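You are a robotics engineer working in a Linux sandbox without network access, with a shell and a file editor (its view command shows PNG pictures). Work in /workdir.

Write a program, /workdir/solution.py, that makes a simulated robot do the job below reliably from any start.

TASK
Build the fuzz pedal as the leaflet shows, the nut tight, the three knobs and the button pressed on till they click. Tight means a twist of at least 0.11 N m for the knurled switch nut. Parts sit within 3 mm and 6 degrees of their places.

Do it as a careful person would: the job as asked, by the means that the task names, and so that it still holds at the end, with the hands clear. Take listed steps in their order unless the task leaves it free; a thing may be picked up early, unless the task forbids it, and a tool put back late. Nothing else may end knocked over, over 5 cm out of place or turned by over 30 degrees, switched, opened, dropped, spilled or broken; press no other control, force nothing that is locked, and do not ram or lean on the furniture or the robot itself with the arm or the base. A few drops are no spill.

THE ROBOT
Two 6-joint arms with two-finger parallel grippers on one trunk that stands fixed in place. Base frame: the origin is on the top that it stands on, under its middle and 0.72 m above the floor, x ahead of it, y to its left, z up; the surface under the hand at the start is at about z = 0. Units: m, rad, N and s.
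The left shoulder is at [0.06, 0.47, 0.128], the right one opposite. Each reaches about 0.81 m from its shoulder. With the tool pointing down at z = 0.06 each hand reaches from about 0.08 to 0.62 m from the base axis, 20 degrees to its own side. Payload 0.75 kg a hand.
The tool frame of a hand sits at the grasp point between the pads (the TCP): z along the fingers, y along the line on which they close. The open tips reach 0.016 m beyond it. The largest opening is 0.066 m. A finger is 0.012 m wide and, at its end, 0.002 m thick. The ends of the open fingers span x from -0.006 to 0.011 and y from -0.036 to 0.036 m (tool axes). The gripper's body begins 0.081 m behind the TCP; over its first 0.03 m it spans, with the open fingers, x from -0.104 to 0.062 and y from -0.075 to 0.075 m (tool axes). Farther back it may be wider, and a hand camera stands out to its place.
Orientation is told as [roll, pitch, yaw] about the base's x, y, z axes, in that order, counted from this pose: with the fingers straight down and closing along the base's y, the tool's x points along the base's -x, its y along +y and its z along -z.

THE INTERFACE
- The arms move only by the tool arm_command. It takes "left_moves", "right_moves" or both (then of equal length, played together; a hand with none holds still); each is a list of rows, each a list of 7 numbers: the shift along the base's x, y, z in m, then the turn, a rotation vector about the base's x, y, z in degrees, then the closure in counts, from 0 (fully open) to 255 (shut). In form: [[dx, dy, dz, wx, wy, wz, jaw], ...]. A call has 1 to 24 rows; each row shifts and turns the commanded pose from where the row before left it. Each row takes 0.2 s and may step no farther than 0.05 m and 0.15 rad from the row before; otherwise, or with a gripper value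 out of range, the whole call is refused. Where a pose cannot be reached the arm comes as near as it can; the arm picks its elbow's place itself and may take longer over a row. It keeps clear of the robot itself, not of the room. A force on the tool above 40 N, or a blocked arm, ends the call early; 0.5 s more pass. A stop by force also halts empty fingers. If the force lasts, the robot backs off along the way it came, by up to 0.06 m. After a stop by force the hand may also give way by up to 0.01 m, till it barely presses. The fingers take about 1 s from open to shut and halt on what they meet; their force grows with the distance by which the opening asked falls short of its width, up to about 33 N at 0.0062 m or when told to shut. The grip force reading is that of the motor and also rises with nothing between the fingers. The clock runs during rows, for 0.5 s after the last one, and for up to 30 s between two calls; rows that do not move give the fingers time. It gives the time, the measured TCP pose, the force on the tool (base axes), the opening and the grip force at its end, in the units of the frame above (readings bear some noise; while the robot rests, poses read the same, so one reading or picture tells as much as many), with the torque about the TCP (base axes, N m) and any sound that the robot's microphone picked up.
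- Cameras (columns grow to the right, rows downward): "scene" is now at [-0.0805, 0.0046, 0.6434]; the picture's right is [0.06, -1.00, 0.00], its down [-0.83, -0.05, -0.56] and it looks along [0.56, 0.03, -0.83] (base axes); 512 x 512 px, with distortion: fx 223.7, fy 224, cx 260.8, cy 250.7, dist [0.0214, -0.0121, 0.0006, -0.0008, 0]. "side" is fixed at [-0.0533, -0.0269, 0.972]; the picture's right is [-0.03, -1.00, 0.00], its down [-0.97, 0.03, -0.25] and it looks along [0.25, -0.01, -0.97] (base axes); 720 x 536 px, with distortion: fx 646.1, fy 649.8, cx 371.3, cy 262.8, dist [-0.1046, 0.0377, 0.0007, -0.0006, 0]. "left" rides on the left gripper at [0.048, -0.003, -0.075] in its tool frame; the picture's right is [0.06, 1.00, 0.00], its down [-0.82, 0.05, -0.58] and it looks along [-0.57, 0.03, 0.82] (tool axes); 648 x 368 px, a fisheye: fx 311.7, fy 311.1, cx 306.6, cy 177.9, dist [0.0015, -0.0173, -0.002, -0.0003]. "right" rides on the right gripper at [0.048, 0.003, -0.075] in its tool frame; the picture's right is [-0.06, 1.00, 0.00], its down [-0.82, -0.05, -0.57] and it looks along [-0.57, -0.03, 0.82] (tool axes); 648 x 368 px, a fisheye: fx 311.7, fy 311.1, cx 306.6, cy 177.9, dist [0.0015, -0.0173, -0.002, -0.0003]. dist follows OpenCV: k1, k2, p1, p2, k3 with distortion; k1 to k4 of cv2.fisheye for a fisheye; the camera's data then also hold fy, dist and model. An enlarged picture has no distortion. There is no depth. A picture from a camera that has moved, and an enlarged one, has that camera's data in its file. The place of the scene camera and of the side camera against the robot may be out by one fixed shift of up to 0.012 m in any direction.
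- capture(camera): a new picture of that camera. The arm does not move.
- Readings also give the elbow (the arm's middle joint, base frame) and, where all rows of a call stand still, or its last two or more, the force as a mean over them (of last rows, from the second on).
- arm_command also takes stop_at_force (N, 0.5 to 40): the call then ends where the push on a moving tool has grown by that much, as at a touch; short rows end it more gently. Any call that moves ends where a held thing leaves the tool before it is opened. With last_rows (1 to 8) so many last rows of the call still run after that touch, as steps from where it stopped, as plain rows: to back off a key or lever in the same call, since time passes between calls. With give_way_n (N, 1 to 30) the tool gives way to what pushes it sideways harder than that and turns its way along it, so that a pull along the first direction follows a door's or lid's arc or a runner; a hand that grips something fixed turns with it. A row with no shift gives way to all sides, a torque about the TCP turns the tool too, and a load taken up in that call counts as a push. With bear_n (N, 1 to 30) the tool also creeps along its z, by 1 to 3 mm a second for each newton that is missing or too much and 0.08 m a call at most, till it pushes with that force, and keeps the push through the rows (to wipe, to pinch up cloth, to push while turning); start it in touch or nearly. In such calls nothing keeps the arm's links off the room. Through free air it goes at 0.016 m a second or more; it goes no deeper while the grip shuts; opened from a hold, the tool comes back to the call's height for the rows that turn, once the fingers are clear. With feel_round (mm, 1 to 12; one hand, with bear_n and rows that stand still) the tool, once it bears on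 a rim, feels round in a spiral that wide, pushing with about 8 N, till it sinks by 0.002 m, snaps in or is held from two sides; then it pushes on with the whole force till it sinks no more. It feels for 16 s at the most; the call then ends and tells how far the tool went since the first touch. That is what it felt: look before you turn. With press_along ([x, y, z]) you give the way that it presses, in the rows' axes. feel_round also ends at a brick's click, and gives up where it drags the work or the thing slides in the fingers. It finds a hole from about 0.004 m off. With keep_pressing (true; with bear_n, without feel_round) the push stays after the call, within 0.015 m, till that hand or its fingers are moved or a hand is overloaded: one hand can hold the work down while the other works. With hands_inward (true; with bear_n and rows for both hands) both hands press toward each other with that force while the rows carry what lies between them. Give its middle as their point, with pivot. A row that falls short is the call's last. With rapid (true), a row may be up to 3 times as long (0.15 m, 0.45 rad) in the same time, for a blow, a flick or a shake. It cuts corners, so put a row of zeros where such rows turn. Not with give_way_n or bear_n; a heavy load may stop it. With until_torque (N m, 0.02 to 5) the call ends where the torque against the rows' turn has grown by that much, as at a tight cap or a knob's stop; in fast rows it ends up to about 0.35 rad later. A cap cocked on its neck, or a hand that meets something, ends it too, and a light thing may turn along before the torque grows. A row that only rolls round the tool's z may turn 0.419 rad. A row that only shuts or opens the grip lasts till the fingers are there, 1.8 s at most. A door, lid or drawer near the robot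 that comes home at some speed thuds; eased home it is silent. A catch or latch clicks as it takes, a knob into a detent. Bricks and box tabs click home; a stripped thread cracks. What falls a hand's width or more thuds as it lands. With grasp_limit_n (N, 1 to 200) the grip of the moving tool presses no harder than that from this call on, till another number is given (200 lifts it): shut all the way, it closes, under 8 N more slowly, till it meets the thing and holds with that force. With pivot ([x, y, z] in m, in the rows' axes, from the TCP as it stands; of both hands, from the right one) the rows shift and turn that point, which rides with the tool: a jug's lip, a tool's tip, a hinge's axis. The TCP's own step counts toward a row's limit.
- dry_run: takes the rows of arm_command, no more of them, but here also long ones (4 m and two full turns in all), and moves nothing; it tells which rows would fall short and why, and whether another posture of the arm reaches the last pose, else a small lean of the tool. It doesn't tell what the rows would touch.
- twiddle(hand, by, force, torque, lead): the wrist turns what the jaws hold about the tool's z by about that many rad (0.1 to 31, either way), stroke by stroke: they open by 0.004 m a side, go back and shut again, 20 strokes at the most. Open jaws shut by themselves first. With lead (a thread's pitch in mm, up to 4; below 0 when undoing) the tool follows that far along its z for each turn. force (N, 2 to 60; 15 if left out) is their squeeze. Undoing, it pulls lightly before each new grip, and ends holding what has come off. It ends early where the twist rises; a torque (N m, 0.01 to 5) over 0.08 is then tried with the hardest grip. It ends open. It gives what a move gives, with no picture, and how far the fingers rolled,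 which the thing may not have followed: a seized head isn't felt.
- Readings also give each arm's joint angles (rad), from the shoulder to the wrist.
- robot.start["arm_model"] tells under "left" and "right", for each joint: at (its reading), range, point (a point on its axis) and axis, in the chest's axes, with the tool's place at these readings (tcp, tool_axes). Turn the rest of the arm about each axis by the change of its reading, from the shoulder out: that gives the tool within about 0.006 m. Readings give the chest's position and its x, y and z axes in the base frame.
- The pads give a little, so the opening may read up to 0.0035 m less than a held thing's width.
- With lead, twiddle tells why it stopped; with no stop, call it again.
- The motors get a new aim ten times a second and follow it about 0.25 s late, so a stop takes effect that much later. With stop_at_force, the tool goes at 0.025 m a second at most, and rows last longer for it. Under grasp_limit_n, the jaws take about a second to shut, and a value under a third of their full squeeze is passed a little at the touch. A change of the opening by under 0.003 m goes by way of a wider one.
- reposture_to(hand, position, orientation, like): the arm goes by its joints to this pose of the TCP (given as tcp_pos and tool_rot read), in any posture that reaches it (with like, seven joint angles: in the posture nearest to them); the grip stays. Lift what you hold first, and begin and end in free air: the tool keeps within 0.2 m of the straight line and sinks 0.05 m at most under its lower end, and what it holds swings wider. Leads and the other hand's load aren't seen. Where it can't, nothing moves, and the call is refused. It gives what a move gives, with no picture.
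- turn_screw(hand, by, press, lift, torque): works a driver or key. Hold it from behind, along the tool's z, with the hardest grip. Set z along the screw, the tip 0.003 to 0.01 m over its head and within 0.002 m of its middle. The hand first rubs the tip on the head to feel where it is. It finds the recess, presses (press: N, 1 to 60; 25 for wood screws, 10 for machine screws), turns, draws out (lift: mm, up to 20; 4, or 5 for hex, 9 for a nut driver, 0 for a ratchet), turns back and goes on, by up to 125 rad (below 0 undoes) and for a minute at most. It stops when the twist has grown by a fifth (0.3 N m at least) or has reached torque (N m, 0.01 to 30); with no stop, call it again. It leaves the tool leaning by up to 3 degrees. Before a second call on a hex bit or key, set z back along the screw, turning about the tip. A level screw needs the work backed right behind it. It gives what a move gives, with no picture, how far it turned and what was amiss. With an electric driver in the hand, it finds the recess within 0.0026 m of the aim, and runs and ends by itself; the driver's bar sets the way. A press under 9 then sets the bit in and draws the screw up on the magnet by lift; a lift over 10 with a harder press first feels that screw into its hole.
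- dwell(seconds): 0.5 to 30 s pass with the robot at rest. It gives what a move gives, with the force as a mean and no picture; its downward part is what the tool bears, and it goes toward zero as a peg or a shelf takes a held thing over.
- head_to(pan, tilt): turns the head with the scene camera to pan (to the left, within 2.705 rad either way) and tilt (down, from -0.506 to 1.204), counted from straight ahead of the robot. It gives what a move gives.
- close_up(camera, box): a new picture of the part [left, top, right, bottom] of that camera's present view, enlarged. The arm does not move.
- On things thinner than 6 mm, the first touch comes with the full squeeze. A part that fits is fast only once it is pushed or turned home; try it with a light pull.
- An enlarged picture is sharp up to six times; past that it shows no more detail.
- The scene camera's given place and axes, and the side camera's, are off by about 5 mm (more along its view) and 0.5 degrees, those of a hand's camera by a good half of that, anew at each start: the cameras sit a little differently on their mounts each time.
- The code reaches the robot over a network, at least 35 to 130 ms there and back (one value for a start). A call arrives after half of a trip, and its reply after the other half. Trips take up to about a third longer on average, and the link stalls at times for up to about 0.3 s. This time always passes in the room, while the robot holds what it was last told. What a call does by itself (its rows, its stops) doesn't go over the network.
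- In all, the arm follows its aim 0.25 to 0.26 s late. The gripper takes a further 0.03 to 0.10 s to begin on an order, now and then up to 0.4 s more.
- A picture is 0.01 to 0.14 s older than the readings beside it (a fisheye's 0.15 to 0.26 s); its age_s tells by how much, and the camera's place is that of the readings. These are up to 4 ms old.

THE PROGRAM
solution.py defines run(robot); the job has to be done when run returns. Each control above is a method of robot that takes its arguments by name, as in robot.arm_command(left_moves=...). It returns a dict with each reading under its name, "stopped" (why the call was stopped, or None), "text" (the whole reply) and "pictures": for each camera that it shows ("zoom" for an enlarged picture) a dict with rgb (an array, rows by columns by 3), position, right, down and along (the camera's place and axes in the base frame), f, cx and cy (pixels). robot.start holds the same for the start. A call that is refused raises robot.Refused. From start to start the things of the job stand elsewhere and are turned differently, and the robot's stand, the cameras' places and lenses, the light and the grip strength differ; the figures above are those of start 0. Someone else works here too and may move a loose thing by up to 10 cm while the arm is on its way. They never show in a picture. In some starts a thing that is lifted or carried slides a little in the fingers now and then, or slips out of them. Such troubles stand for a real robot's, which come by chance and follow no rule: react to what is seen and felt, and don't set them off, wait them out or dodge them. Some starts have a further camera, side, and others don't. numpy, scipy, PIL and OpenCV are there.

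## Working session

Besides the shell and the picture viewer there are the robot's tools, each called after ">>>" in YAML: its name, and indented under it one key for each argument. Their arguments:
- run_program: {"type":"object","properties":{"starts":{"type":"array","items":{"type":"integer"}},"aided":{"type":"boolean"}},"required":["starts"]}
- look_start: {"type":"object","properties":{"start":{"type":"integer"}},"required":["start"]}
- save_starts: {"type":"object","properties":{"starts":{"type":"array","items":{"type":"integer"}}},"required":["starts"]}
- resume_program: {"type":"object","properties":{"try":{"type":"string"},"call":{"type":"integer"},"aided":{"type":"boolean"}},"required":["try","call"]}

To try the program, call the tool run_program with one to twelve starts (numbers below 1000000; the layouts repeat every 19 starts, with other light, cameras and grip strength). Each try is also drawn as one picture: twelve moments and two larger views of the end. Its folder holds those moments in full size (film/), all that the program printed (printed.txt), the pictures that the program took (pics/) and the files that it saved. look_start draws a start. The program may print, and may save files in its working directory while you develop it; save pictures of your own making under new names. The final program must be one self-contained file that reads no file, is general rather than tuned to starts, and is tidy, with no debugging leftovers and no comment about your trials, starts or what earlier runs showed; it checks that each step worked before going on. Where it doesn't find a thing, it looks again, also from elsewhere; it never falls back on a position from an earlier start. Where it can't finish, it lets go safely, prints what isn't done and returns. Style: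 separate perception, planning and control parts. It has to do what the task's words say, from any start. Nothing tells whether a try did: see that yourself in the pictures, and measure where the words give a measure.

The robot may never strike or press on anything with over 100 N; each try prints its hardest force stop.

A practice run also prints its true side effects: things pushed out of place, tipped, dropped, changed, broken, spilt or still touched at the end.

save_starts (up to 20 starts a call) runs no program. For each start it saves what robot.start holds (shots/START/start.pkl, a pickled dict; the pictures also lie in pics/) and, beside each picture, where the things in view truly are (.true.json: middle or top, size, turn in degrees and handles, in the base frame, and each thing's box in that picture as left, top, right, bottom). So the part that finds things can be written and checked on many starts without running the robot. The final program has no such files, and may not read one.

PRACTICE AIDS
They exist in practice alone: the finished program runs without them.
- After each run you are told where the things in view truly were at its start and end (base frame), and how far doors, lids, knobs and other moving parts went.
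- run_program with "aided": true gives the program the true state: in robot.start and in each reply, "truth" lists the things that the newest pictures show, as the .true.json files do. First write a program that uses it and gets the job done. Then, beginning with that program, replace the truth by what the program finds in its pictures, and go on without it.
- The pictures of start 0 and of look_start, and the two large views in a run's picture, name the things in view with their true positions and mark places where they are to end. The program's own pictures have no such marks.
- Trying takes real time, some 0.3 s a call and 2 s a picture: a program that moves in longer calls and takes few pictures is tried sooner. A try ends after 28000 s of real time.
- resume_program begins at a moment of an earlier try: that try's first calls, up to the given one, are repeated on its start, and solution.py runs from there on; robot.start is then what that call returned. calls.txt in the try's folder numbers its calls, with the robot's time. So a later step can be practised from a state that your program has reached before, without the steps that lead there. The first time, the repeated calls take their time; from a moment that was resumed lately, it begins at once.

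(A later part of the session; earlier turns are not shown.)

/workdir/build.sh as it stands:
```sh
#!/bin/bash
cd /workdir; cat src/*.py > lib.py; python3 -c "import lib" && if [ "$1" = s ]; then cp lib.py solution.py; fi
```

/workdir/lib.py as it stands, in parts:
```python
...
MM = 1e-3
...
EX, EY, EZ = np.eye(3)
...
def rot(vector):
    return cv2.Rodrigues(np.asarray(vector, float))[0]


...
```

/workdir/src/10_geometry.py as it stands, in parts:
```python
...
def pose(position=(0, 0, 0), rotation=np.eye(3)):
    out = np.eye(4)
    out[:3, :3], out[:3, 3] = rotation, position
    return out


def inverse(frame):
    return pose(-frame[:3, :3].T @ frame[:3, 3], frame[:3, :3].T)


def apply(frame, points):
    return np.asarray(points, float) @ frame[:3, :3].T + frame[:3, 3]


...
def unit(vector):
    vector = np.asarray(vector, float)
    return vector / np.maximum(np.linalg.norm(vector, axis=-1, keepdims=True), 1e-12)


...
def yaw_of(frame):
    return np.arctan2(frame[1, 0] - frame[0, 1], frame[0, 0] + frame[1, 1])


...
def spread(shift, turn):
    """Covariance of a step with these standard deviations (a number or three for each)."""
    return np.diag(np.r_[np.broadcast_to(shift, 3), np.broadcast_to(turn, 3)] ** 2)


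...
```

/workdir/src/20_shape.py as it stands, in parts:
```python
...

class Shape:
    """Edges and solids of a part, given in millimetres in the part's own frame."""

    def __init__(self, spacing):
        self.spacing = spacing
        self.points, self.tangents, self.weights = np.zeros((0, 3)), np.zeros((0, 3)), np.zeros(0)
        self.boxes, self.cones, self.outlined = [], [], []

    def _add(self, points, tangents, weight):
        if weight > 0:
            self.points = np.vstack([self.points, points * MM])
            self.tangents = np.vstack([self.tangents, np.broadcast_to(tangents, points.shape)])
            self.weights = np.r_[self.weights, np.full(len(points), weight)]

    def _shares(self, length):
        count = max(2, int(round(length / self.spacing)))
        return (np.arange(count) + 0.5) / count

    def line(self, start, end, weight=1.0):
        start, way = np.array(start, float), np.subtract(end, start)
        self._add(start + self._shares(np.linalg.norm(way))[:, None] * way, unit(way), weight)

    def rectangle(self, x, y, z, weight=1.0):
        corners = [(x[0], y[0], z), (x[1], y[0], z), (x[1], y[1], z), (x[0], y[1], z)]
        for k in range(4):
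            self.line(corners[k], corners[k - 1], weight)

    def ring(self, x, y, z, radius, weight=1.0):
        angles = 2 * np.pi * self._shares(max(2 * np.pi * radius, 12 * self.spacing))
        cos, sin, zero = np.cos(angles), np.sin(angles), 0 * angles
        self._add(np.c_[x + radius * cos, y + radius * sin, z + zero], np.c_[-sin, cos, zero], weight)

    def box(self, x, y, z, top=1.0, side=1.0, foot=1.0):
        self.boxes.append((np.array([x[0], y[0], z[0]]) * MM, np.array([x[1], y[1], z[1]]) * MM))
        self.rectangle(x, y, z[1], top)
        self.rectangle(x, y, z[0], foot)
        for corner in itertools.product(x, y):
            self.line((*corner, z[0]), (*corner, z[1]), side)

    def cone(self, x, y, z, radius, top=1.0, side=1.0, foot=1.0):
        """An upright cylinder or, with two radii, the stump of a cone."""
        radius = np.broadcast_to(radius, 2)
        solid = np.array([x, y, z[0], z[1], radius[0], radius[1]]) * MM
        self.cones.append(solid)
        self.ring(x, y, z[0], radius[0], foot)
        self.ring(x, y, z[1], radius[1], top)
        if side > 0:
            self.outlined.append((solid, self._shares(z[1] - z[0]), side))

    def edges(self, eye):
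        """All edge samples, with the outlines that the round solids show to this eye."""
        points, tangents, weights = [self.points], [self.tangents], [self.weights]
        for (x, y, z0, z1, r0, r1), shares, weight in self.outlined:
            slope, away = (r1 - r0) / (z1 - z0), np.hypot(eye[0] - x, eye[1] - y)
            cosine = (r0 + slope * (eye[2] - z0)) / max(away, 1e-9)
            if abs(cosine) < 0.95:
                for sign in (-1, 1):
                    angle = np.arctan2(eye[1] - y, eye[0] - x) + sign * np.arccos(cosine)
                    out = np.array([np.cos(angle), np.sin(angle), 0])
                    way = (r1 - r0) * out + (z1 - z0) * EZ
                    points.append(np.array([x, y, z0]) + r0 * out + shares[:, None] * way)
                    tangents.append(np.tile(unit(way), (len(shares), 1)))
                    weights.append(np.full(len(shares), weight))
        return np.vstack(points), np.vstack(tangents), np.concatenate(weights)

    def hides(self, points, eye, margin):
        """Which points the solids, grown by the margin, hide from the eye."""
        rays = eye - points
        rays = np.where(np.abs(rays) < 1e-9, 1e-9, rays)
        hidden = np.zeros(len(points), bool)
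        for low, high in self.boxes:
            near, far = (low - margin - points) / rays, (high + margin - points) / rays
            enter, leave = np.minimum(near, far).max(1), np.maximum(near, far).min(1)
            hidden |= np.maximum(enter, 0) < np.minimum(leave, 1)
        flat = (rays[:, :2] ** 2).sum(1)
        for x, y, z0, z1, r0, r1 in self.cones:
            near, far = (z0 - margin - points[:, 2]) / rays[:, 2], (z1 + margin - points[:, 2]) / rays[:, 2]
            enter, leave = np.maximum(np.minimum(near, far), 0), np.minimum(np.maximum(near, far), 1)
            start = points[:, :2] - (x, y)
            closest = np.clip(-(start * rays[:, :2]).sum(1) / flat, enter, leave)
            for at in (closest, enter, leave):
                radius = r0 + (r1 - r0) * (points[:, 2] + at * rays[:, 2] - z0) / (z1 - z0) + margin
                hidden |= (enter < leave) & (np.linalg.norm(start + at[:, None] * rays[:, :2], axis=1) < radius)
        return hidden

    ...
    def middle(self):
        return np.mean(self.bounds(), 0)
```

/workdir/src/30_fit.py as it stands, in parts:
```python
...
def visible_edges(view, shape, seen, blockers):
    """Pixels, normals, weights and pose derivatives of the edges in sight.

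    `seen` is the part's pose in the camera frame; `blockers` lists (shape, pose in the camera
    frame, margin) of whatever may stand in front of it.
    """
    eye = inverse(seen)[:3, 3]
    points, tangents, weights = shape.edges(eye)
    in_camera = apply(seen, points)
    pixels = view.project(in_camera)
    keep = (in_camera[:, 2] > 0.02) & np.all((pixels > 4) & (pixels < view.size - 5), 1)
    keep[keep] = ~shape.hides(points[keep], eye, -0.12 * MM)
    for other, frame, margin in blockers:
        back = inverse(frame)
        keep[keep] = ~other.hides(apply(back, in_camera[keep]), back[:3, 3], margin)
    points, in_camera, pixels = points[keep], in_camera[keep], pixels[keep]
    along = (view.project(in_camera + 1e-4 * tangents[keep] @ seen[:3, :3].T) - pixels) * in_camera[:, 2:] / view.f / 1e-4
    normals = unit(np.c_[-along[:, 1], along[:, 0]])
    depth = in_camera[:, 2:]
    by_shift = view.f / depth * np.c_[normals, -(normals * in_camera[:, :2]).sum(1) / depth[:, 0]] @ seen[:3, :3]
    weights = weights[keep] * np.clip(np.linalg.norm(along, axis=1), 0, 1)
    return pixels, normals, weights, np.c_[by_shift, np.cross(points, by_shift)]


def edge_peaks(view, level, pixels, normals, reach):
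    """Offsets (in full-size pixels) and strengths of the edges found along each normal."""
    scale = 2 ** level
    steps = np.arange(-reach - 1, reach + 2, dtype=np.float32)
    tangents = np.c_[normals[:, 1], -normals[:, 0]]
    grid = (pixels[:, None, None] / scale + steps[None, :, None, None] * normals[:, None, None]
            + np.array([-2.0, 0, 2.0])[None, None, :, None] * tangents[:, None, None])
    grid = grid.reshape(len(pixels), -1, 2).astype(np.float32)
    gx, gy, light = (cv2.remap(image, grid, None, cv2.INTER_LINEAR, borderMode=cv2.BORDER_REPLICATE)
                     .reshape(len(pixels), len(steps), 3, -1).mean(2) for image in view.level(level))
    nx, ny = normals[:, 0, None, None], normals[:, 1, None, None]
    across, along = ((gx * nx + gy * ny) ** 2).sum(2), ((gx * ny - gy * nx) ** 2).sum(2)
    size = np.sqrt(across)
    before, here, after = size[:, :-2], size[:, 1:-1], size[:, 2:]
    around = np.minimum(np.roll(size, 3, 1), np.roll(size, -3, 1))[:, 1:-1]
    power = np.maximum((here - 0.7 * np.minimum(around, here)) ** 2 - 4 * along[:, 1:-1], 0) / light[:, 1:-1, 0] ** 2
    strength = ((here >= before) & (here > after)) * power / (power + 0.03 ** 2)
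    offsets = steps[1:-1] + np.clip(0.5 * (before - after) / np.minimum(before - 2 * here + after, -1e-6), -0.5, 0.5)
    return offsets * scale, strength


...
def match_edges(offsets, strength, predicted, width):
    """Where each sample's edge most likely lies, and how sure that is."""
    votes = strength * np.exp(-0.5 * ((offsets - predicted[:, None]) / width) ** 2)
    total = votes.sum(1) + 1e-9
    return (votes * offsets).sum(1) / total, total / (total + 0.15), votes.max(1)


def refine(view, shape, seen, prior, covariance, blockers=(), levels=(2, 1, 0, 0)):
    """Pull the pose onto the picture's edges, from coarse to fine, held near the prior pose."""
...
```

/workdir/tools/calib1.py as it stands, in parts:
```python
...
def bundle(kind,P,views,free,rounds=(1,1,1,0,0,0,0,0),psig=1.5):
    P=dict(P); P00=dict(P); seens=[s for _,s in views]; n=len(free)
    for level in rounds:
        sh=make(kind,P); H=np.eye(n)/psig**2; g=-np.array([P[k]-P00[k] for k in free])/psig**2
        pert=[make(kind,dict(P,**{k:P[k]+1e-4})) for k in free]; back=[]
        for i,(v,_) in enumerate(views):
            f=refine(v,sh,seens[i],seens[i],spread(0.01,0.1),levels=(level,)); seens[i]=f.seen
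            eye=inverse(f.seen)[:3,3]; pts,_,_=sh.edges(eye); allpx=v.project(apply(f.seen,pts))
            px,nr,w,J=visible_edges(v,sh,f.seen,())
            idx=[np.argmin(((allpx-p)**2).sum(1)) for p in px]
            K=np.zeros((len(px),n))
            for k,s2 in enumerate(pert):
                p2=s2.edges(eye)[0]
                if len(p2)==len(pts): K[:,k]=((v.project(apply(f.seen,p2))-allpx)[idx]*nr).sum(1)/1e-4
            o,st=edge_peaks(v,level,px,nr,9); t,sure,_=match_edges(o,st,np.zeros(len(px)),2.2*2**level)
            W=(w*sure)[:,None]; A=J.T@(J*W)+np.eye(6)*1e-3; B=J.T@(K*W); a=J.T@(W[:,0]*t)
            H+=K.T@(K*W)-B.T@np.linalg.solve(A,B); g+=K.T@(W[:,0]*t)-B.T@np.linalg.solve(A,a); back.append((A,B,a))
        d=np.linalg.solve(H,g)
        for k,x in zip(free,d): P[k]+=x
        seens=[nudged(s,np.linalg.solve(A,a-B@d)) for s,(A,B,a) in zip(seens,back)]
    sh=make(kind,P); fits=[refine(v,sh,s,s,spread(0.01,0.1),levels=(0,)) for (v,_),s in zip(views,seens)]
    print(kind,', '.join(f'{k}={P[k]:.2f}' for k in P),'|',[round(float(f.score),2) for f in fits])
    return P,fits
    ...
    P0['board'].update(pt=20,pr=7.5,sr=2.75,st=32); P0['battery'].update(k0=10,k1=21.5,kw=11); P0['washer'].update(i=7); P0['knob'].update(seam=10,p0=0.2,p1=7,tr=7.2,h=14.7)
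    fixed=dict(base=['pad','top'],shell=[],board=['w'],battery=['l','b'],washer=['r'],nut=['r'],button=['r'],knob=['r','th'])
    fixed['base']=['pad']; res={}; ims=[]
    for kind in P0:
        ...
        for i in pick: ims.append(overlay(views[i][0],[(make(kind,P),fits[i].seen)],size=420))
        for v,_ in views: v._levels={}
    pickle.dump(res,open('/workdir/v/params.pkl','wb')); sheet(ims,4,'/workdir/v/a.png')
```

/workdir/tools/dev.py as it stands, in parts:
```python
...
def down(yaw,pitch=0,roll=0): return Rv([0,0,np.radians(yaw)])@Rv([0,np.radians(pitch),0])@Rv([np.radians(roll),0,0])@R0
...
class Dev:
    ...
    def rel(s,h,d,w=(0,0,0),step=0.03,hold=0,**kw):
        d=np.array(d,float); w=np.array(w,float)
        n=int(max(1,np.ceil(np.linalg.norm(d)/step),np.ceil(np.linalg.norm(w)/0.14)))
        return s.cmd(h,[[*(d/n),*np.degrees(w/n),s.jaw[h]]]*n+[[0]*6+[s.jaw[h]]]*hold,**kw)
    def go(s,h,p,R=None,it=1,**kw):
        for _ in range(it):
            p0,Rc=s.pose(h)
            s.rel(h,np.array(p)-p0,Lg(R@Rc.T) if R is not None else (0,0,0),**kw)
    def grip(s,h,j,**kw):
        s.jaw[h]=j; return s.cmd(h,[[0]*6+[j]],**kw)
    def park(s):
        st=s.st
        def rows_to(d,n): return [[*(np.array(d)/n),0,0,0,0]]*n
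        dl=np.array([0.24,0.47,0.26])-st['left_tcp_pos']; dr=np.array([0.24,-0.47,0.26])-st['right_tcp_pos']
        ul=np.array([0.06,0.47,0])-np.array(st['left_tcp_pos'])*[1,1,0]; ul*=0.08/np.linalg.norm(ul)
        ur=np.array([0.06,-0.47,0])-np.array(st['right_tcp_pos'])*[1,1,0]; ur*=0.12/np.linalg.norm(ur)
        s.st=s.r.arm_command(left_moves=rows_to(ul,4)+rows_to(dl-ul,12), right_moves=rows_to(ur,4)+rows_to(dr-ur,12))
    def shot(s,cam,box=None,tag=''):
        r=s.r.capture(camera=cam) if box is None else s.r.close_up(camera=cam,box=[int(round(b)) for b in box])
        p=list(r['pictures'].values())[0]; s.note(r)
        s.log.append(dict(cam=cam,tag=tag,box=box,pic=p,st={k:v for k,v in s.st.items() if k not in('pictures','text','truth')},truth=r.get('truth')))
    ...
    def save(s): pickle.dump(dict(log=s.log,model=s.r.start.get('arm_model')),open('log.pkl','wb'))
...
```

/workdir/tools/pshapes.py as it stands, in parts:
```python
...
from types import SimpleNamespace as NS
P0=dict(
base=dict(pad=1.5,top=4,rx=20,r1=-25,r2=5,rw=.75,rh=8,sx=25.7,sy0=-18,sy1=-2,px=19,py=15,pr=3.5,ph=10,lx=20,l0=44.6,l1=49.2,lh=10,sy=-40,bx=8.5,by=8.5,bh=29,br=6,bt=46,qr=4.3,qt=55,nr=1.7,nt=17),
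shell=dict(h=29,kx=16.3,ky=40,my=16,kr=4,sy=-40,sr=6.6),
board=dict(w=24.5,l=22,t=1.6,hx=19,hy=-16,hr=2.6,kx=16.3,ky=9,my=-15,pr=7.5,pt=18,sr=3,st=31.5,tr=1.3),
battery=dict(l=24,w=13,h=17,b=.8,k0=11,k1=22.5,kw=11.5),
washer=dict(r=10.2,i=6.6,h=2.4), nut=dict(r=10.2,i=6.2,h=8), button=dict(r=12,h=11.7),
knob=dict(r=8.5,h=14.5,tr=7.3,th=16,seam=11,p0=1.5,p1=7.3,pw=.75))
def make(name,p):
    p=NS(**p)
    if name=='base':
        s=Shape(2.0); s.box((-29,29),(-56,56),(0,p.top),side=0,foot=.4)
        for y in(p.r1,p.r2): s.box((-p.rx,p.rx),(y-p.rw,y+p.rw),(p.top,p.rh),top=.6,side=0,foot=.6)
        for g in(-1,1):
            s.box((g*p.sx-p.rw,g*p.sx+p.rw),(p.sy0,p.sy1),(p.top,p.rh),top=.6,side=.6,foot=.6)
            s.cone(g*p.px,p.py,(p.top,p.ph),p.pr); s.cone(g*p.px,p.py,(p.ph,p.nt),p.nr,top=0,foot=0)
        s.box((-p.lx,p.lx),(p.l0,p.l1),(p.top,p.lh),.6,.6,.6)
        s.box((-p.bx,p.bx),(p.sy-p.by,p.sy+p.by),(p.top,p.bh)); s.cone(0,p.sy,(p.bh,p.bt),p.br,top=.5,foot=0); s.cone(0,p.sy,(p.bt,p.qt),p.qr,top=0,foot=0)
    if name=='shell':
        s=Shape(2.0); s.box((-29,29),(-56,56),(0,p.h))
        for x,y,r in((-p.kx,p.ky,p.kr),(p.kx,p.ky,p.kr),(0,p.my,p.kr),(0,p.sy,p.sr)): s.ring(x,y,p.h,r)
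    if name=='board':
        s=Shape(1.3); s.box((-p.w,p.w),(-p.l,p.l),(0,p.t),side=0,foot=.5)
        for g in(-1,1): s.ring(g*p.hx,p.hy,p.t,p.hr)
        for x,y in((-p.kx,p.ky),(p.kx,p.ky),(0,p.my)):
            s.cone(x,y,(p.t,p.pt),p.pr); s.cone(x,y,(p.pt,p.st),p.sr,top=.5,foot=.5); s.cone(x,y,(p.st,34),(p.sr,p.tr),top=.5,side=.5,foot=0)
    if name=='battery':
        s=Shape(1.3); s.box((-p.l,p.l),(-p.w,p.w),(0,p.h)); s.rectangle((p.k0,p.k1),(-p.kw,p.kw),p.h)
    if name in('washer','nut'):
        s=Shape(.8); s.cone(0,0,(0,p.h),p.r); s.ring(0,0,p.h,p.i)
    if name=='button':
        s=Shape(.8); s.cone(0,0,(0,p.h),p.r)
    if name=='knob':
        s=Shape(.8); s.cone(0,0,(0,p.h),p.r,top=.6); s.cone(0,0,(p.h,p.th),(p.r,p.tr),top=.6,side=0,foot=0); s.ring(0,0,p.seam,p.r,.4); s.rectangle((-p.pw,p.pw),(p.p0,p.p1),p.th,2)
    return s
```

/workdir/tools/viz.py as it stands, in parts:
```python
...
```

View /workdir/v/a.png

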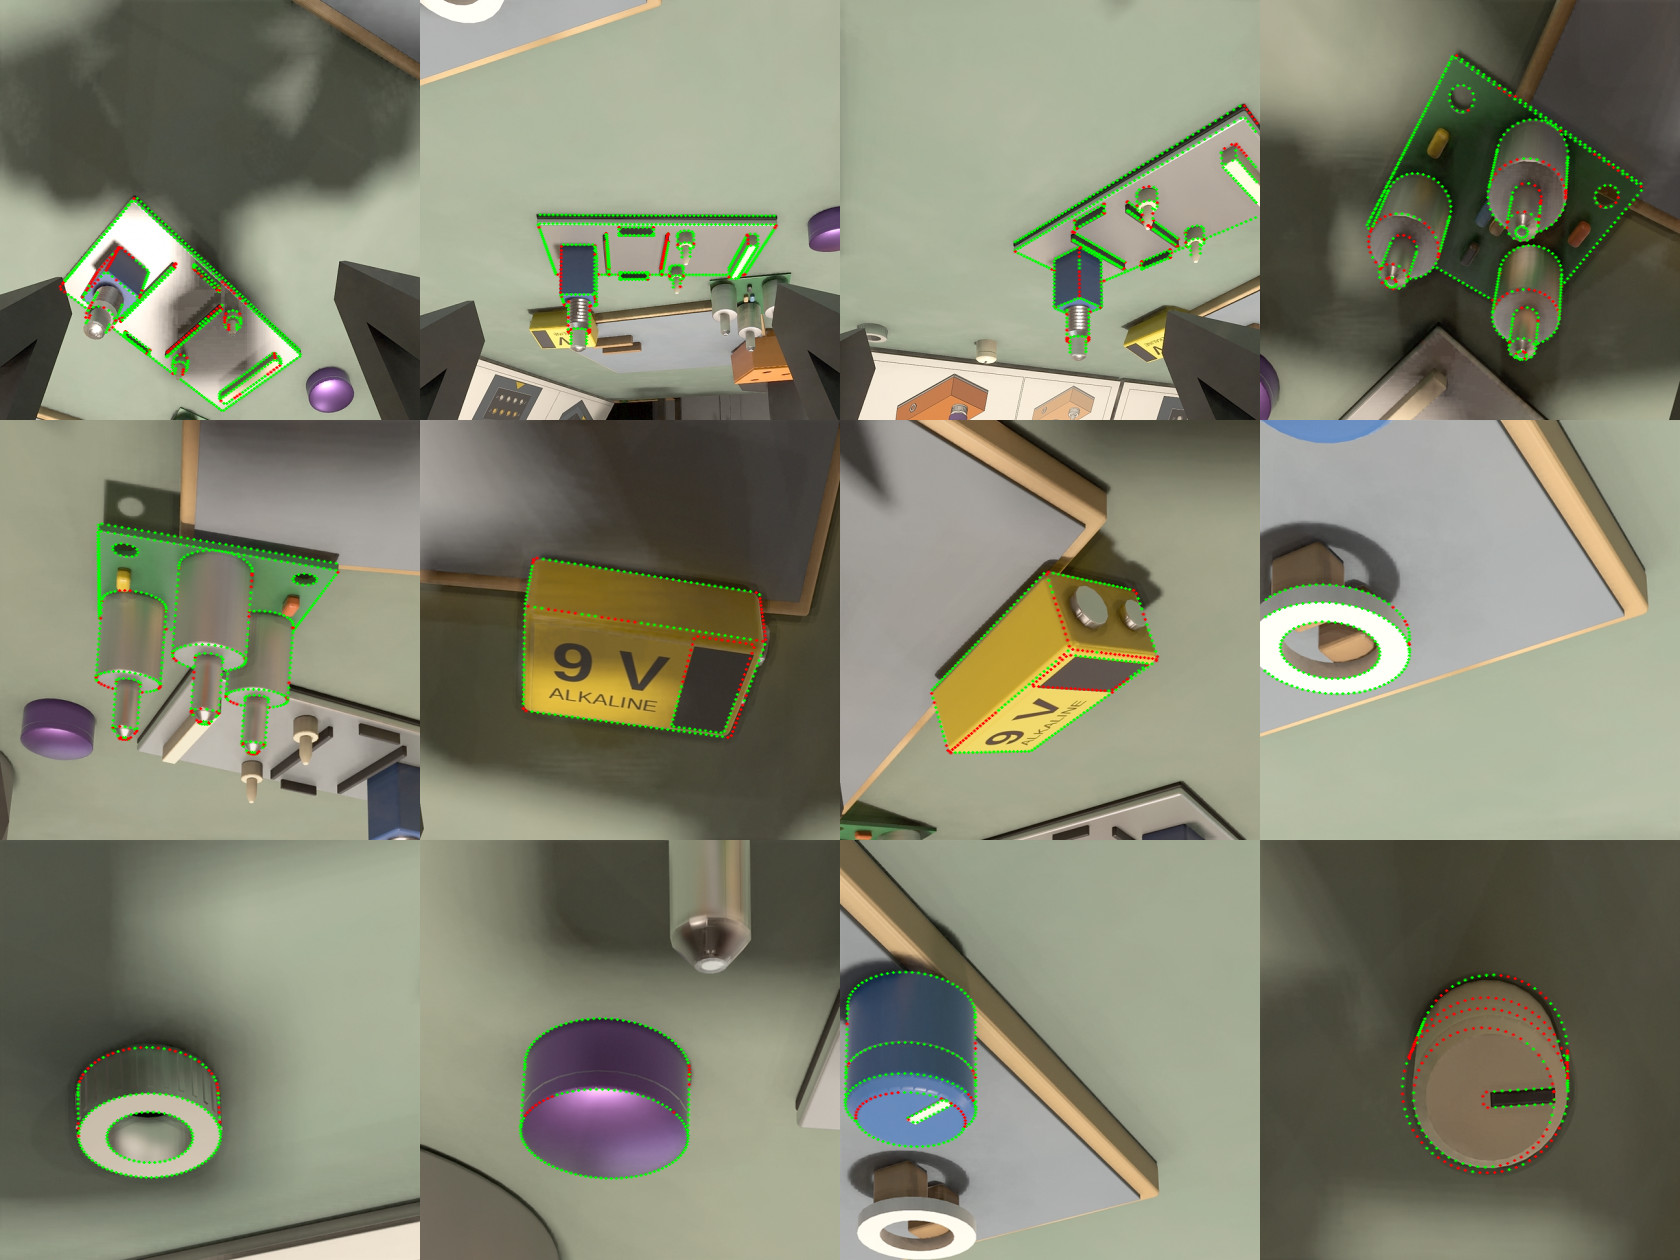

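```bash
cd /workdir; python3 - <<'EOF'
import re
s=open('src/20_shape.py').read()
a=s.index('class Shape'); b=s.index('    def hides')
s=s[:a]+'''class Shape:
    """Edges and solids of a part, given in millimetres in the part's own frame.

    An edge between two faces counts fully where it is an outline, and by its `crease` factor
    where both faces are in sight, since faces of one colour may differ little.
    """

    def __init__(self, spacing):
        self.spacing = spacing
        self.samples = np.zeros((0, 14))    # point, tangent, two face normals, weight, crease factor
        self.boxes, self.cones, self.outlined = [], [], []

    def _add(self, points, tangents, faces, weight, crease):
        if weight > 0:
            vectors = [np.broadcast_to(v, points.shape) for v in (points * MM, tangents, *faces)]
            self.samples = np.vstack([self.samples, np.c_[np.hstack(vectors), np.tile((weight, crease), (len(points), 1))]])

    def _shares(self, length):
        count = max(2, int(round(length / self.spacing)))
        return (np.arange(count) + 0.5) / count

    def line(self, start, end, faces=(EZ, EZ), weight=1.0, crease=1.0):
        start, way = np.array(start, float), np.subtract(end, start)
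        self._add(start + self._shares(np.linalg.norm(way))[:, None] * way, unit(way), faces, weight, crease)

    def rectangle(self, x, y, z, weight=1.0, crease=1.0, face=None):
        """A printed rectangle or, with `face`, the rim of a box's top or bottom."""
        corners = [(x[0], y[0], z), (x[1], y[0], z), (x[1], y[1], z), (x[0], y[1], z)]
        for k, side in enumerate((-EX, -EY, EX, EY)):
            self.line(corners[k], corners[k - 1], (EZ, EZ) if face is None else (face, side), weight, crease)

    def ring(self, x, y, z, radius, weight=1.0, crease=1.0, face=None, slope=0.0):
        """A printed ring or a hole or, with `face`, the rim of a round solid."""
        angles = 2 * np.pi * self._shares(max(2 * np.pi * radius, 12 * self.spacing))
        out = np.c_[np.cos(angles), np.sin(angles), 0 * angles]
        faces = (EZ, EZ) if face is None else (face, out - slope * EZ)
        self._add((x, y, z) + radius * out, np.cross(EZ, out), faces, weight, crease)

    def box(self, x, y, z, top=1.0, side=1.0, foot=1.0, crease=0.4):
        self.boxes.append((np.array([x[0], y[0], z[0]]) * MM, np.array([x[1], y[1], z[1]]) * MM))
        self.rectangle(x, y, z[1], top, crease, EZ)
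        self.rectangle(x, y, z[0], foot, crease, -EZ)
        for i, j in itertools.product((0, 1), repeat=2):
            self.line((x[i], y[j], z[0]), (x[i], y[j], z[1]), ((2 * i - 1) * EX, (2 * j - 1) * EY), side, crease)

    def cone(self, x, y, z, radius, top=1.0, side=1.0, foot=1.0, crease=0.4):
        """An upright cylinder or, with two radii, the stump of a cone."""
        radius = np.broadcast_to(radius, 2)
        solid = np.array([x, y, z[0], z[1], radius[0], radius[1]]) * MM
        slope = (radius[1] - radius[0]) / (z[1] - z[0])
        self.cones.append(solid)
        self.ring(x, y, z[0], radius[0], foot, crease, -EZ, slope)
        self.ring(x, y, z[1], radius[1], top, crease, EZ, slope)
        if side > 0:
            self.outlined.append((solid, self._shares(z[1] - z[0]), side))

    def edges(self, eye):
        """Points, tangents and weights of all edges, with the round solids' outlines for this eye."""
        sight = eye - self.samples[:, :3]
        facing = sum((sight * self.samples[:, k:k + 3]).sum(1) > 0 for k in (6, 9))
        weights = [self.samples[:, 12] * np.where(facing == 2, self.samples[:, 13], facing)]
        points, tangents = [self.samples[:, :3]], [self.samples[:, 3:6]]
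        for (x, y, z0, z1, r0, r1), shares, weight in self.outlined:
            slope, away = (r1 - r0) / (z1 - z0), np.hypot(eye[0] - x, eye[1] - y)
            cosine = (r0 + slope * (eye[2] - z0)) / max(away, 1e-9)
            if abs(cosine) < 0.95:
                for sign in (-1, 1):
                    angle = np.arctan2(eye[1] - y, eye[0] - x) + sign * np.arccos(cosine)
                    out = np.array([np.cos(angle), np.sin(angle), 0])
                    way = (r1 - r0) * out + (z1 - z0) * EZ
                    points.append(np.array([x, y, z0]) + r0 * out + shares[:, None] * way)
                    tangents.append(np.tile(unit(way), (len(shares), 1)))
                    weights.append(np.full(len(shares), weight))
        return np.vstack(points), np.vstack(tangents), np.concatenate(weights)

'''+s[b:]
open('src/20_shape.py','w').write(s)
s=open('src/30_fit.py').read()
s=s.replace("keep = (in_camera[:, 2] > 0.02) &","keep = (weights > 0) & (in_camera[:, 2] > 0.02) &")
s=s.replace('''    power = np.maximum((here - 0.7 * np.minimum(around, here)) ** 2 - 4 * along[:, 1:-1], 0) / light[:, 1:-1, 0] ** 2
    strength = ((here >= before) & (here > after)) * power / (power + 0.03 ** 2)
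''','''    power = np.maximum((here - 0.7 * np.minimum(around, here)) ** 2 - 4 * along[:, 1:-1], 0)
    strength = ((here >= before) & (here > after)) * np.sqrt(power) / light[:, 1:-1, 0]
''')
s=s.replace('''    """Where each sample's edge most likely lies, and how sure that is."""
    votes = strength * np.exp(-0.5 * ((offsets - predicted[:, None]) / width) ** 2)
    total = votes.sum(1) + 1e-9
    return (votes * offsets).sum(1) / total, total / (total + 0.15), votes.max(1)
''','''    """Where each sample's edge most likely lies, how sure that is, and how well it is met."""
    near = np.exp(-0.5 * ((offsets - predicted[:, None]) / width) ** 2)
    power = strength ** 2
    votes = near * power / (power + 0.08 ** 2)
    total = votes.sum(1) + 1e-9
    return (votes * offsets).sum(1) / total, total / (total + 0.1), (near * power / (power + 0.03 ** 2)).max(1)
''')
open('src/30_fit.py','w').write(s)
s=open('tools/pshapes.py').read()
a=s.index('P0=')
s=s[:a]+'''P0=dict(
base=dict(pad=2,top=4.5,rx=20.1,r1=-24.6,r2=5,rw=.8,rh=8.5,sx=25.9,sy0=-18,sy1=-2,px=19,py=14,pr=3.9,ph=10.5,lx=20.1,l0=44.6,l1=49.4,lh=10.5,sy=-39,bx=8.3,by=8.3,bh=31,br=5.8,bt=46,bq=48,bs=4.6,qr=4,qt=56,qs=2,nr=2,nt=16,nq=20.5,ns=.8),
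shell=dict(h=29,kx=16,ky=40,my=16,kr=4,sy=-39,sr=6.56),
board=dict(w=24.5,l=22,t=1.5,hx=19,hy=-16,hr=2.6,kx=16,ky=10,my=-14,pr=7.75,pt=20.3,sr=3,st=31.8,tr=1.1,tt=34),
battery=dict(l=23,w=13,h=16.7,z0=.3,k0=10,k1=21.5,kw=11.7,kz=17),
washer=dict(r=10.2,i=6.35,h=2.4), nut=dict(r=10.2,i=6.2,h=7.3), button=dict(r=12,h=10.7,seam=8),
knob=dict(r=8.5,h=14.3,tr=7.15,th=16,seam=10,p0=0,p1=7.15,pw=.8,pz=16.1))
def make(name,p):
    p=NS(**p)
    if name=='base':
        s=Shape(2.0); s.box((-29,29),(-56,56),(p.pad,p.top),side=0,foot=.7); s.box((-29,29),(-56,56),(0,p.pad),top=0,side=0,foot=.3)
        for y in(p.r1,p.r2): s.box((-p.rx,p.rx),(y-p.rw,y+p.rw),(p.top,p.rh),crease=0)
        for g in(-1,1):
            s.box((g*p.sx-p.rw,g*p.sx+p.rw),(p.sy0,p.sy1),(p.top,p.rh),crease=0)
            s.cone(g*p.px,p.py,(p.top,p.ph),p.pr); s.cone(g*p.px,p.py,(p.ph,p.nt),p.nr,top=0,foot=0); s.cone(g*p.px,p.py,(p.nt,p.nq),(p.nr,p.ns),top=0,foot=0)
        s.box((-p.lx,p.lx),(p.l0,p.l1),(p.top,p.lh),.6,.6,.6)
        s.box((-p.bx,p.bx),(p.sy-p.by,p.sy+p.by),(p.top,p.bh),crease=.2); s.cone(0,p.sy,(p.bh,p.bt),p.br,top=.5,foot=0); s.cone(0,p.sy,(p.bt,p.qt),p.qr,top=1,foot=0,crease=0); s.cone(0,p.sy,(p.qt,58),(p.qr,p.qs),top=.5,foot=0,crease=0)
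    if name=='shell':
        s=Shape(2.0); s.box((-29,29),(-56,56),(0,p.h),crease=.6)
        for x,y,r in((-p.kx,p.ky,p.kr),(p.kx,p.ky,p.kr),(0,p.my,p.kr),(0,p.sy,p.sr)): s.ring(x,y,p.h,r)
    if name=='board':
        s=Shape(1.3); s.box((-p.w,p.w),(-p.l,p.l),(0,p.t),side=0,crease=.1)
        for g in(-1,1): s.ring(g*p.hx,p.hy,p.t,p.hr)
        for x,y in((-p.kx,p.ky),(p.kx,p.ky),(0,p.my)):
            s.cone(x,y,(p.t,p.pt),p.pr,crease=.2); s.cone(x,y,(p.pt,p.st),p.sr,top=.7,foot=.5,crease=0); s.cone(x,y,(p.st,p.tt),(p.sr,p.tr),top=.5,side=.5,foot=0,crease=0)
    if name=='battery':
        s=Shape(1.3); s.box((-p.l,p.l),(-p.w,p.w),(p.z0,p.h),crease=.1); s.rectangle((p.k0,p.k1),(-p.kw,p.kw),p.kz)
    if name in('washer','nut'):
        s=Shape(.8); s.cone(0,0,(0,p.h),p.r,crease=.7); s.ring(0,0,p.h,p.i)
    if name=='button':
        s=Shape(.8); s.cone(0,0,(0,p.h),p.r); s.ring(0,0,p.seam,p.r,.2,face=-EZ)
    if name=='knob':
        s=Shape(.8); s.cone(0,0,(0,p.h),p.r,crease=.2); s.cone(0,0,(p.h,p.th),(p.r,p.tr),foot=0,crease=.2); s.ring(0,0,p.seam,p.r,.2,face=-EZ); s.rectangle((-p.pw,p.pw),(p.p0,p.p1),p.pz,2)
    return s
'''
open('tools/pshapes.py','w').write(s)
s=open('tools/calib1.py').read()
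s=re.sub(r"    P0\['board'\].update.*\n","",s)
s=s.replace("battery=['l','b']","battery=['w','z0']").replace("fixed['base']=['pad']","fixed['base']=[]")
s=s.replace("        for v,_ in views: v._levels={}","""        sh=make(kind,P)
        for (v,_),f in zip(views,fits):
            if v.f>3000:
                W=v.frame@f.seen
                if kind not in('shell','board','battery'): W=pose(W[:3,3],rot(EZ*yaw_of(W))); s=inverse(v.frame)@W; W=v.frame@refine(v,sh,s,s,spread(.05,[.005,.005,.1]),levels=(1,0,0,0)).seen
                print('   side view: middle',(apply(W,sh.middle())*1000).round(1),'foot z',round(W[2,3]*1000,1))
        for v,_ in views: v._levels={}""")
open('tools/calib1.py','w').write(s)
EOF
./build.sh; cd tools; python3 calib0.py | awk '{printf "%s %s; ",$1,$3}'; echo; python3 calib1.py
```

```text
base 0.62; base 0.51; base 0.57; base 0.66; base 0.65; base 0.71; base 0.69; washer 0.86; washer 0.95; blue 0.86; blue 0.82; red 0.87; red 0.86; nut 0.70; nut 0.78; shell 0.94; shell 0.85; shell 0.82; shell 0.84; shell 0.89; board 0.75; board 0.76; board 0.77; board 0.72; button 0.85; button 0.87; battery 0.74; battery 0.69; battery 0.73; battery 0.67; cream 0.81; base 0.69; washer 0.96; board 0.75; button 0.89; shell 0.93; washer 0.96; blue 0.88; red 0.87; cream 0.83; nut 0.80; battery 0.81; 
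base pad=4.46, top=4.78, rx=20.18, r1=-25.31, r2=5.12, rw=0.71, rh=8.56, sx=26.07, sy0=-18.02, sy1=-2.11, px=19.30, py=14.30, pr=3.91, ph=10.83, lx=20.20, l0=44.78, l1=49.68, lh=11.04, sy=-39.46, bx=8.88, by=8.89, bh=31.26, br=5.82, bt=44.83, bq=48.00, bs=4.60, qr=4.04, qt=56.32, qs=2.13, nr=2.04, nt=17.00, nq=20.35, ns=0.48 | [0.75, 0.71, 0.71, 0.79, 0.78, 0.77, 0.72, 0.81]
   side view: middle [181.5 -22.4  19.9] foot z -9.1
shell h=29.00, kx=16.08, ky=40.09, my=16.00, kr=3.95, sy=-39.07, sr=6.53 | [0.95, 0.85, 0.82, 0.85, 0.89, 0.93]
   side view: middle [ 88.1 263.7  23.9] foot z 9.4
board w=24.50, l=22.00, t=1.37, hx=19.07, hy=-16.15, hr=2.58, kx=16.04, ky=9.97, my=-14.13, pr=7.83, pt=20.06, sr=3.00, st=31.69, tr=1.04, tt=33.63 | [0.8, 0.81, 0.82, 0.77, 0.74]
   side view: middle [121.3 118.3  25.9] foot z 9.5
battery l=23.42, w=13.00, h=16.70, z0=0.30, k0=9.63, k1=21.80, kw=11.46, kz=17.53 | [0.81, 0.89, 0.87, 0.84, 0.89]
   side view: middle [270.6 130.8 -14.2] foot z -22.0
washer r=10.20, i=6.35, h=2.41 | [0.86, 0.95, 0.97, 0.97]
   side view: middle [ 155.1 -114.4   41.4] foot z 40.2
   side view: middle [ 155.  -114.3   41.8] foot z 40.6
nut r=10.20, i=6.18, h=7.66 | [0.69, 0.78, 0.8]
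   side view: middle [348.2 -60.9  39.8] foot z 36.0
button r=12.00, h=10.72, seam=8.04 | [0.85, 0.87, 0.81]
   side view: middle [75.2 46.  12.8] foot z 7.5
knob r=8.50, h=14.46, tr=7.07, th=16.00, seam=10.18, p0=-0.01, p1=7.05, pw=0.83, pz=16.28 | [0.87, 0.87, 0.9, 0.92, 0.87, 0.89, 0.87, 0.83]
   side view: middle [ 133.3 -157.7    9.1] foot z 1.1
   side view: middle [ 101.6 -260.4    2.5] foot z -5.5
   side view: middle [361.3  28.4   7.4] foot z -0.6
```

```bash
cd /workdir/tools; python3 - <<'EOF'
s=open('pshapes.py').read()
s=s.replace("base=dict(pad=2,top=4.5,","base=dict(W=28.7,L=55.7,W2=29,L2=56,pad=2,top=4.7,").replace("bx=8.3,by=8.3","bx=8.8,by=8.8").replace("bt=46,","bt=44.5,")
s=s.replace("s.box((-29,29),(-56,56),(p.pad,p.top),side=0,foot=.7); s.box((-29,29),(-56,56),(0,p.pad),top=0,side=0,foot=.3)","s.box((-p.W,p.W),(-p.L,p.L),(p.pad,p.top),side=0,foot=0); s.box((-p.W2,p.W2),(-p.L2,p.L2),(0,p.pad),top=0,side=0,foot=.3); s.rectangle((-p.W2,p.W2),(-p.L2,p.L2),p.pad,.7,face=-EZ)")
s=s.replace("battery=dict(l=23,w=13,h=16.7,z0=.3,k0=10,k1=21.5,kw=11.7,kz=17)","battery=dict(l=22.65,w=12.62,h=16.6,z0=.35,k0=9.4,k1=21.2,kw=11.1,kz=17.2)")
s=s.replace("washer=dict(r=10.2,i=6.35,h=2.4), nut=dict(r=10.2,i=6.2,h=7.3)","washer=dict(r=10.45,i=6.5,h=2.5), nut=dict(r=10.5,i=6.4,h=8)").replace("knob=dict(r=8.5,","knob=dict(r=8.45,")
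open('pshapes.py','w').write(s)
s=open('calib1.py').read()
s=s.replace("fixed['base']=[]","fixed['base']=['px','sy','pad']")
open('calib1.py','w').write(s)
EOF
python3 calib0.py >/dev/null; python3 calib1.py | grep -A2 -E "^(base|battery|washer|nut|knob)"; python3 - <<'EOF'
import cv2,numpy as np
P='/workdir/runs/005_start0/pics/'
def g(n,box):
    i=cv2.imread(P+n+'_zoom.png')[box[1]:box[3],box[0]:box[2]]
    return cv2.resize(i,None,fx=3.2,fy=3.2,interpolation=cv2.INTER_CUBIC)
cv2.imwrite('/workdir/v/a.png',g('037',(170,320,570,560)))
EOF
```

```text
base W=28.44, L=55.46, W2=26.87, L2=55.52, pad=2.00, top=3.89, rx=19.90, r1=-25.01, r2=5.06, rw=0.71, rh=7.57, sx=25.68, sy0=-17.81, sy1=-2.09, px=19.00, py=14.13, pr=3.86, ph=9.83, lx=19.89, l0=44.31, l1=49.23, lh=9.93, sy=-39.00, bx=8.78, by=8.78, bh=30.11, br=5.76, bt=43.44, bq=48.00, bs=4.60, qr=3.99, qt=55.10, qs=-0.70, nr=1.99, nt=16.24, nq=20.11, ns=0.02 | [0.77, 0.7, 0.71, 0.8, 0.78, 0.8, 0.79, 0.89]
   side view: middle [178.6 -22.6  33.2] foot z 4.2
shell h=29.00, kx=16.08, ky=40.09, my=16.00, kr=3.95, sy=-39.07, sr=6.53 | [0.95, 0.85, 0.82, 0.85, 0.89, 0.93]
--
battery l=22.86, w=12.62, h=16.60, z0=0.35, k0=9.42, k1=21.31, kw=11.21, kz=17.30 | [0.81, 0.88, 0.85, 0.86, 0.88]
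   side view: middle [262.9 127.1   9.1] foot z 1.4
washer r=10.45, i=6.50, h=2.47 | [0.84, 0.94, 0.97, 0.97]
   side view: middle [ 160.2 -116.5   18.7] foot z 17.5
   side view: middle [ 160.1 -116.5   19.1] foot z 17.9
nut r=10.50, i=6.36, h=7.88 | [0.69, 0.78, 0.8]
   side view: middle [360.  -61.9  12.4] foot z 8.4
button r=12.00, h=10.72, seam=8.04 | [0.85, 0.87, 0.81]
--
knob r=8.45, h=14.43, tr=7.00, th=16.00, seam=10.14, p0=-0.02, p1=7.01, pw=0.82, pz=16.23 | [0.88, 0.88, 0.9, 0.92, 0.88, 0.89, 0.87, 0.82]
   side view: middle [ 132.2 -156.9   14.8] foot z 6.8
   side view: middle [ 100.7 -259.     8.1] foot z 0.1
```

View /workdir/v/a.png

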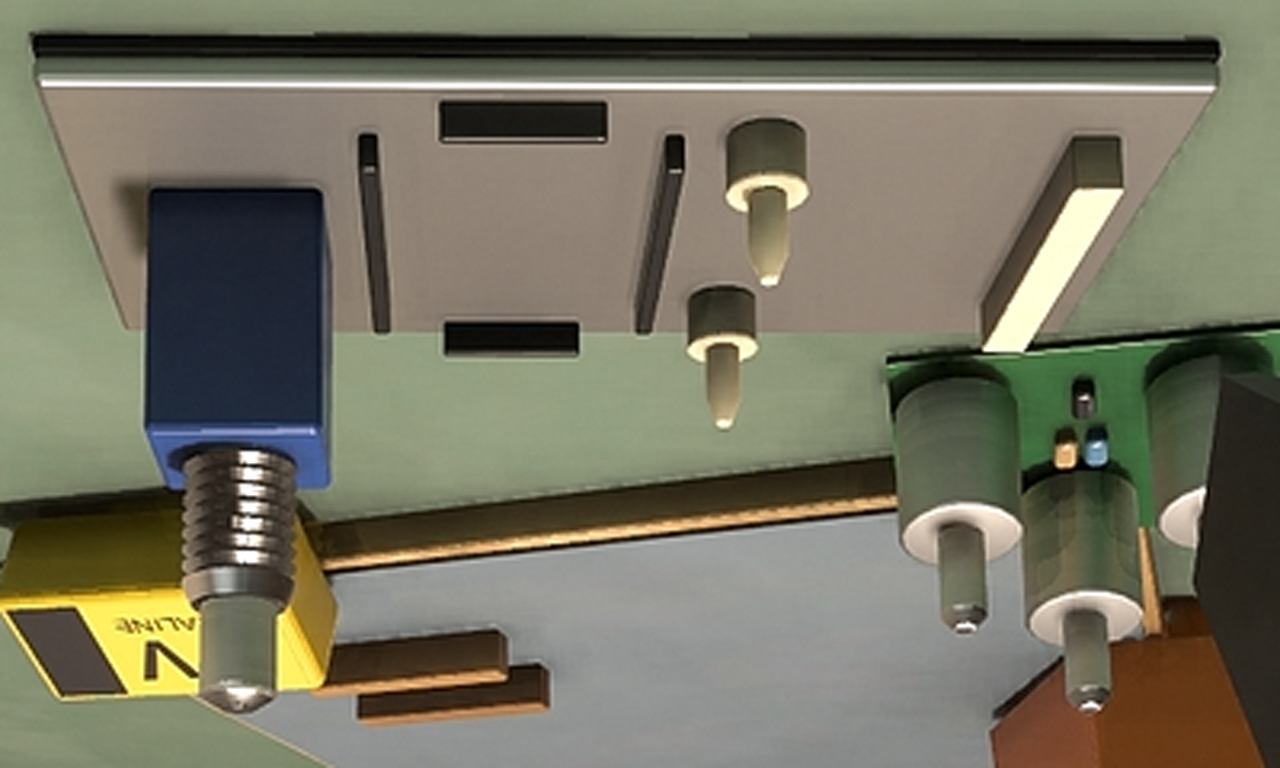

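```bash
cd /workdir; cat > solution.py <<'EOF'
import sys; sys.path.insert(0,'/workdir/tools')
from dev import *
def run(robot):
    d=Dev(robot); d.park()
    for h,g in (('right',-1),('left',1)):
        d.go(h,[0.2,0.15*g,0.16],down(0,20))
        for j in (0,90,170,225):
            d.grip(h,j); d.rel(h,[0,0,0],hold=2); d.shot(h,[150,20,460,330],'fing')
        d.grip(h,0)
        d.go(h,[0.24,0.4*g,0.2],down(0))
    # each hand seen by the other
    d.go('right',[0.25,-0.05,0.12],down(0)); d.grip('right',150)
    d.go('left',[0.25,0.10,0.13],down(-90,-50)); d.rel('left',[0,0,0],hold=2); d.shot('left',[150,20,460,330],'other')
    d.go('right',[0.25,-0.05,0.12],down(90)); d.rel('left',[0,0,0],hold=2); d.shot('left',[150,20,460,330],'other')
    robot.head_to(pan=0,tilt=0.9); d.shot('scene',[100,60,420,380],'arms'); d.shot('side',[100,0,620,400],'arms')
    d.save()
EOF
```

```text
(no output)
```

>>> run_program:
  starts: [7]

```text
start 7: the program ran to its end; ended at 50 s after 42 calls; force stops 0; side effects: none; picture: runs/006_start7/film.png
truly, at the start (base frame, m): pedal base middle [0.178, 0.052, 0.029], turned 90.0 degrees; block battery middle [0.088, 0.135, 0.009], turned -50.0 degrees; circuit board middle [0.408, 0.085, 0.017], turned -43.0 degrees; pedal shell middle [0.386, 0.374, 0.022], turned 46.0 degrees; nylon washer middle [0.26, -0.07, 0.017], turned -90.0 degrees; knurled switch nut middle [0.348, 0.004, 0.004], turned -123.0 degrees; footswitch button middle [0.363, -0.078, 0.011], turned 101.0 degrees; blue pedal knob middle [0.202, -0.136, 0.008], turned 125.0 degrees; red pedal knob middle [0.212, 0.119, 0.008], turned -166.0 degrees; cream pedal knob middle [0.297, -0.262, 0.008], turned 99.0 degrees; boom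 microphone middle [0.48, -0.12, 0.287], turned 90.0 degrees; knob board middle [0.29, -0.125, 0.008], turned -90.0 degrees; case board middle [0.345, 0.278, 0.008], turned -110.0 degrees; pedal leaflet middle [0.604, 0.03, 0.133], turned -90.0 degrees; pickup leaflet middle [0.604, 0.455, 0.133], turned -90.0 degrees
truly, at the end (base frame, m): pedal base middle [0.178, 0.052, 0.029], turned 90.0 degrees; block battery middle [0.088, 0.135, 0.009], turned -50.0 degrees; circuit board middle [0.408, 0.085, 0.017], turned -43.0 degrees; pedal shell middle [0.386, 0.374, 0.022], turned 46.0 degrees; nylon washer middle [0.26, -0.07, 0.017], turned -90.0 degrees; knurled switch nut middle [0.348, 0.004, 0.004], turned -123.0 degrees; footswitch button middle [0.363, -0.078, 0.011], turned 101.0 degrees; blue pedal knob middle [0.202, -0.136, 0.008], turned 125.0 degrees; red pedal knob middle [0.212, 0.119, 0.008], turned -166.0 degrees; cream pedal knob middle [0.297, -0.262, 0.008], turned 99.0 degrees; knob board middle [0.29, -0.125, 0.008], turned -90.0 degrees; case board middle [0.345, 0.278, 0.008], turned -110.0 degrees; boom microphone middle [0.48, -0.12, 0.287], turned 90.0 degrees; pedal leaflet middle [0.604, 0.03, 0.133], turned -90.0 degrees
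```

```bash
cd /workdir; R=$(ls -d runs/* | tail -1); python3 - <<EOF
import pickle,cv2,numpy as np
L=pickle.load(open('$R/log.pkl','rb'))['log']
def g(e,gam=0.5,s=560): return cv2.resize((255*(e['pic']['rgb'][...,::-1]/255.)**gam).astype(np.uint8),(s,s))
cv2.imwrite('v/a.png',np.vstack([np.hstack([g(L[0]),g(L[2]),g(L[8])]),np.hstack([g(L[9]),g(L[10]),g(L[11])])]))
for e in L[:8]: print(e['st'][e['cam']+'_gripper_width'],e['pic']['f'],e['pic']['cx'],e['pic']['cy'])
EOF
```

```text
0.066 535.0 328.0 331.4
0.0431 535.0 328.0 331.4
0.022 535.0 328.0 331.4
0.008 535.0 328.0 331.4
0.0659 535.0 328.0 331.4
0.0432 535.0 328.0 331.4
0.0221 535.0 328.0 331.4
0.0079 535.0 328.0 331.4
```

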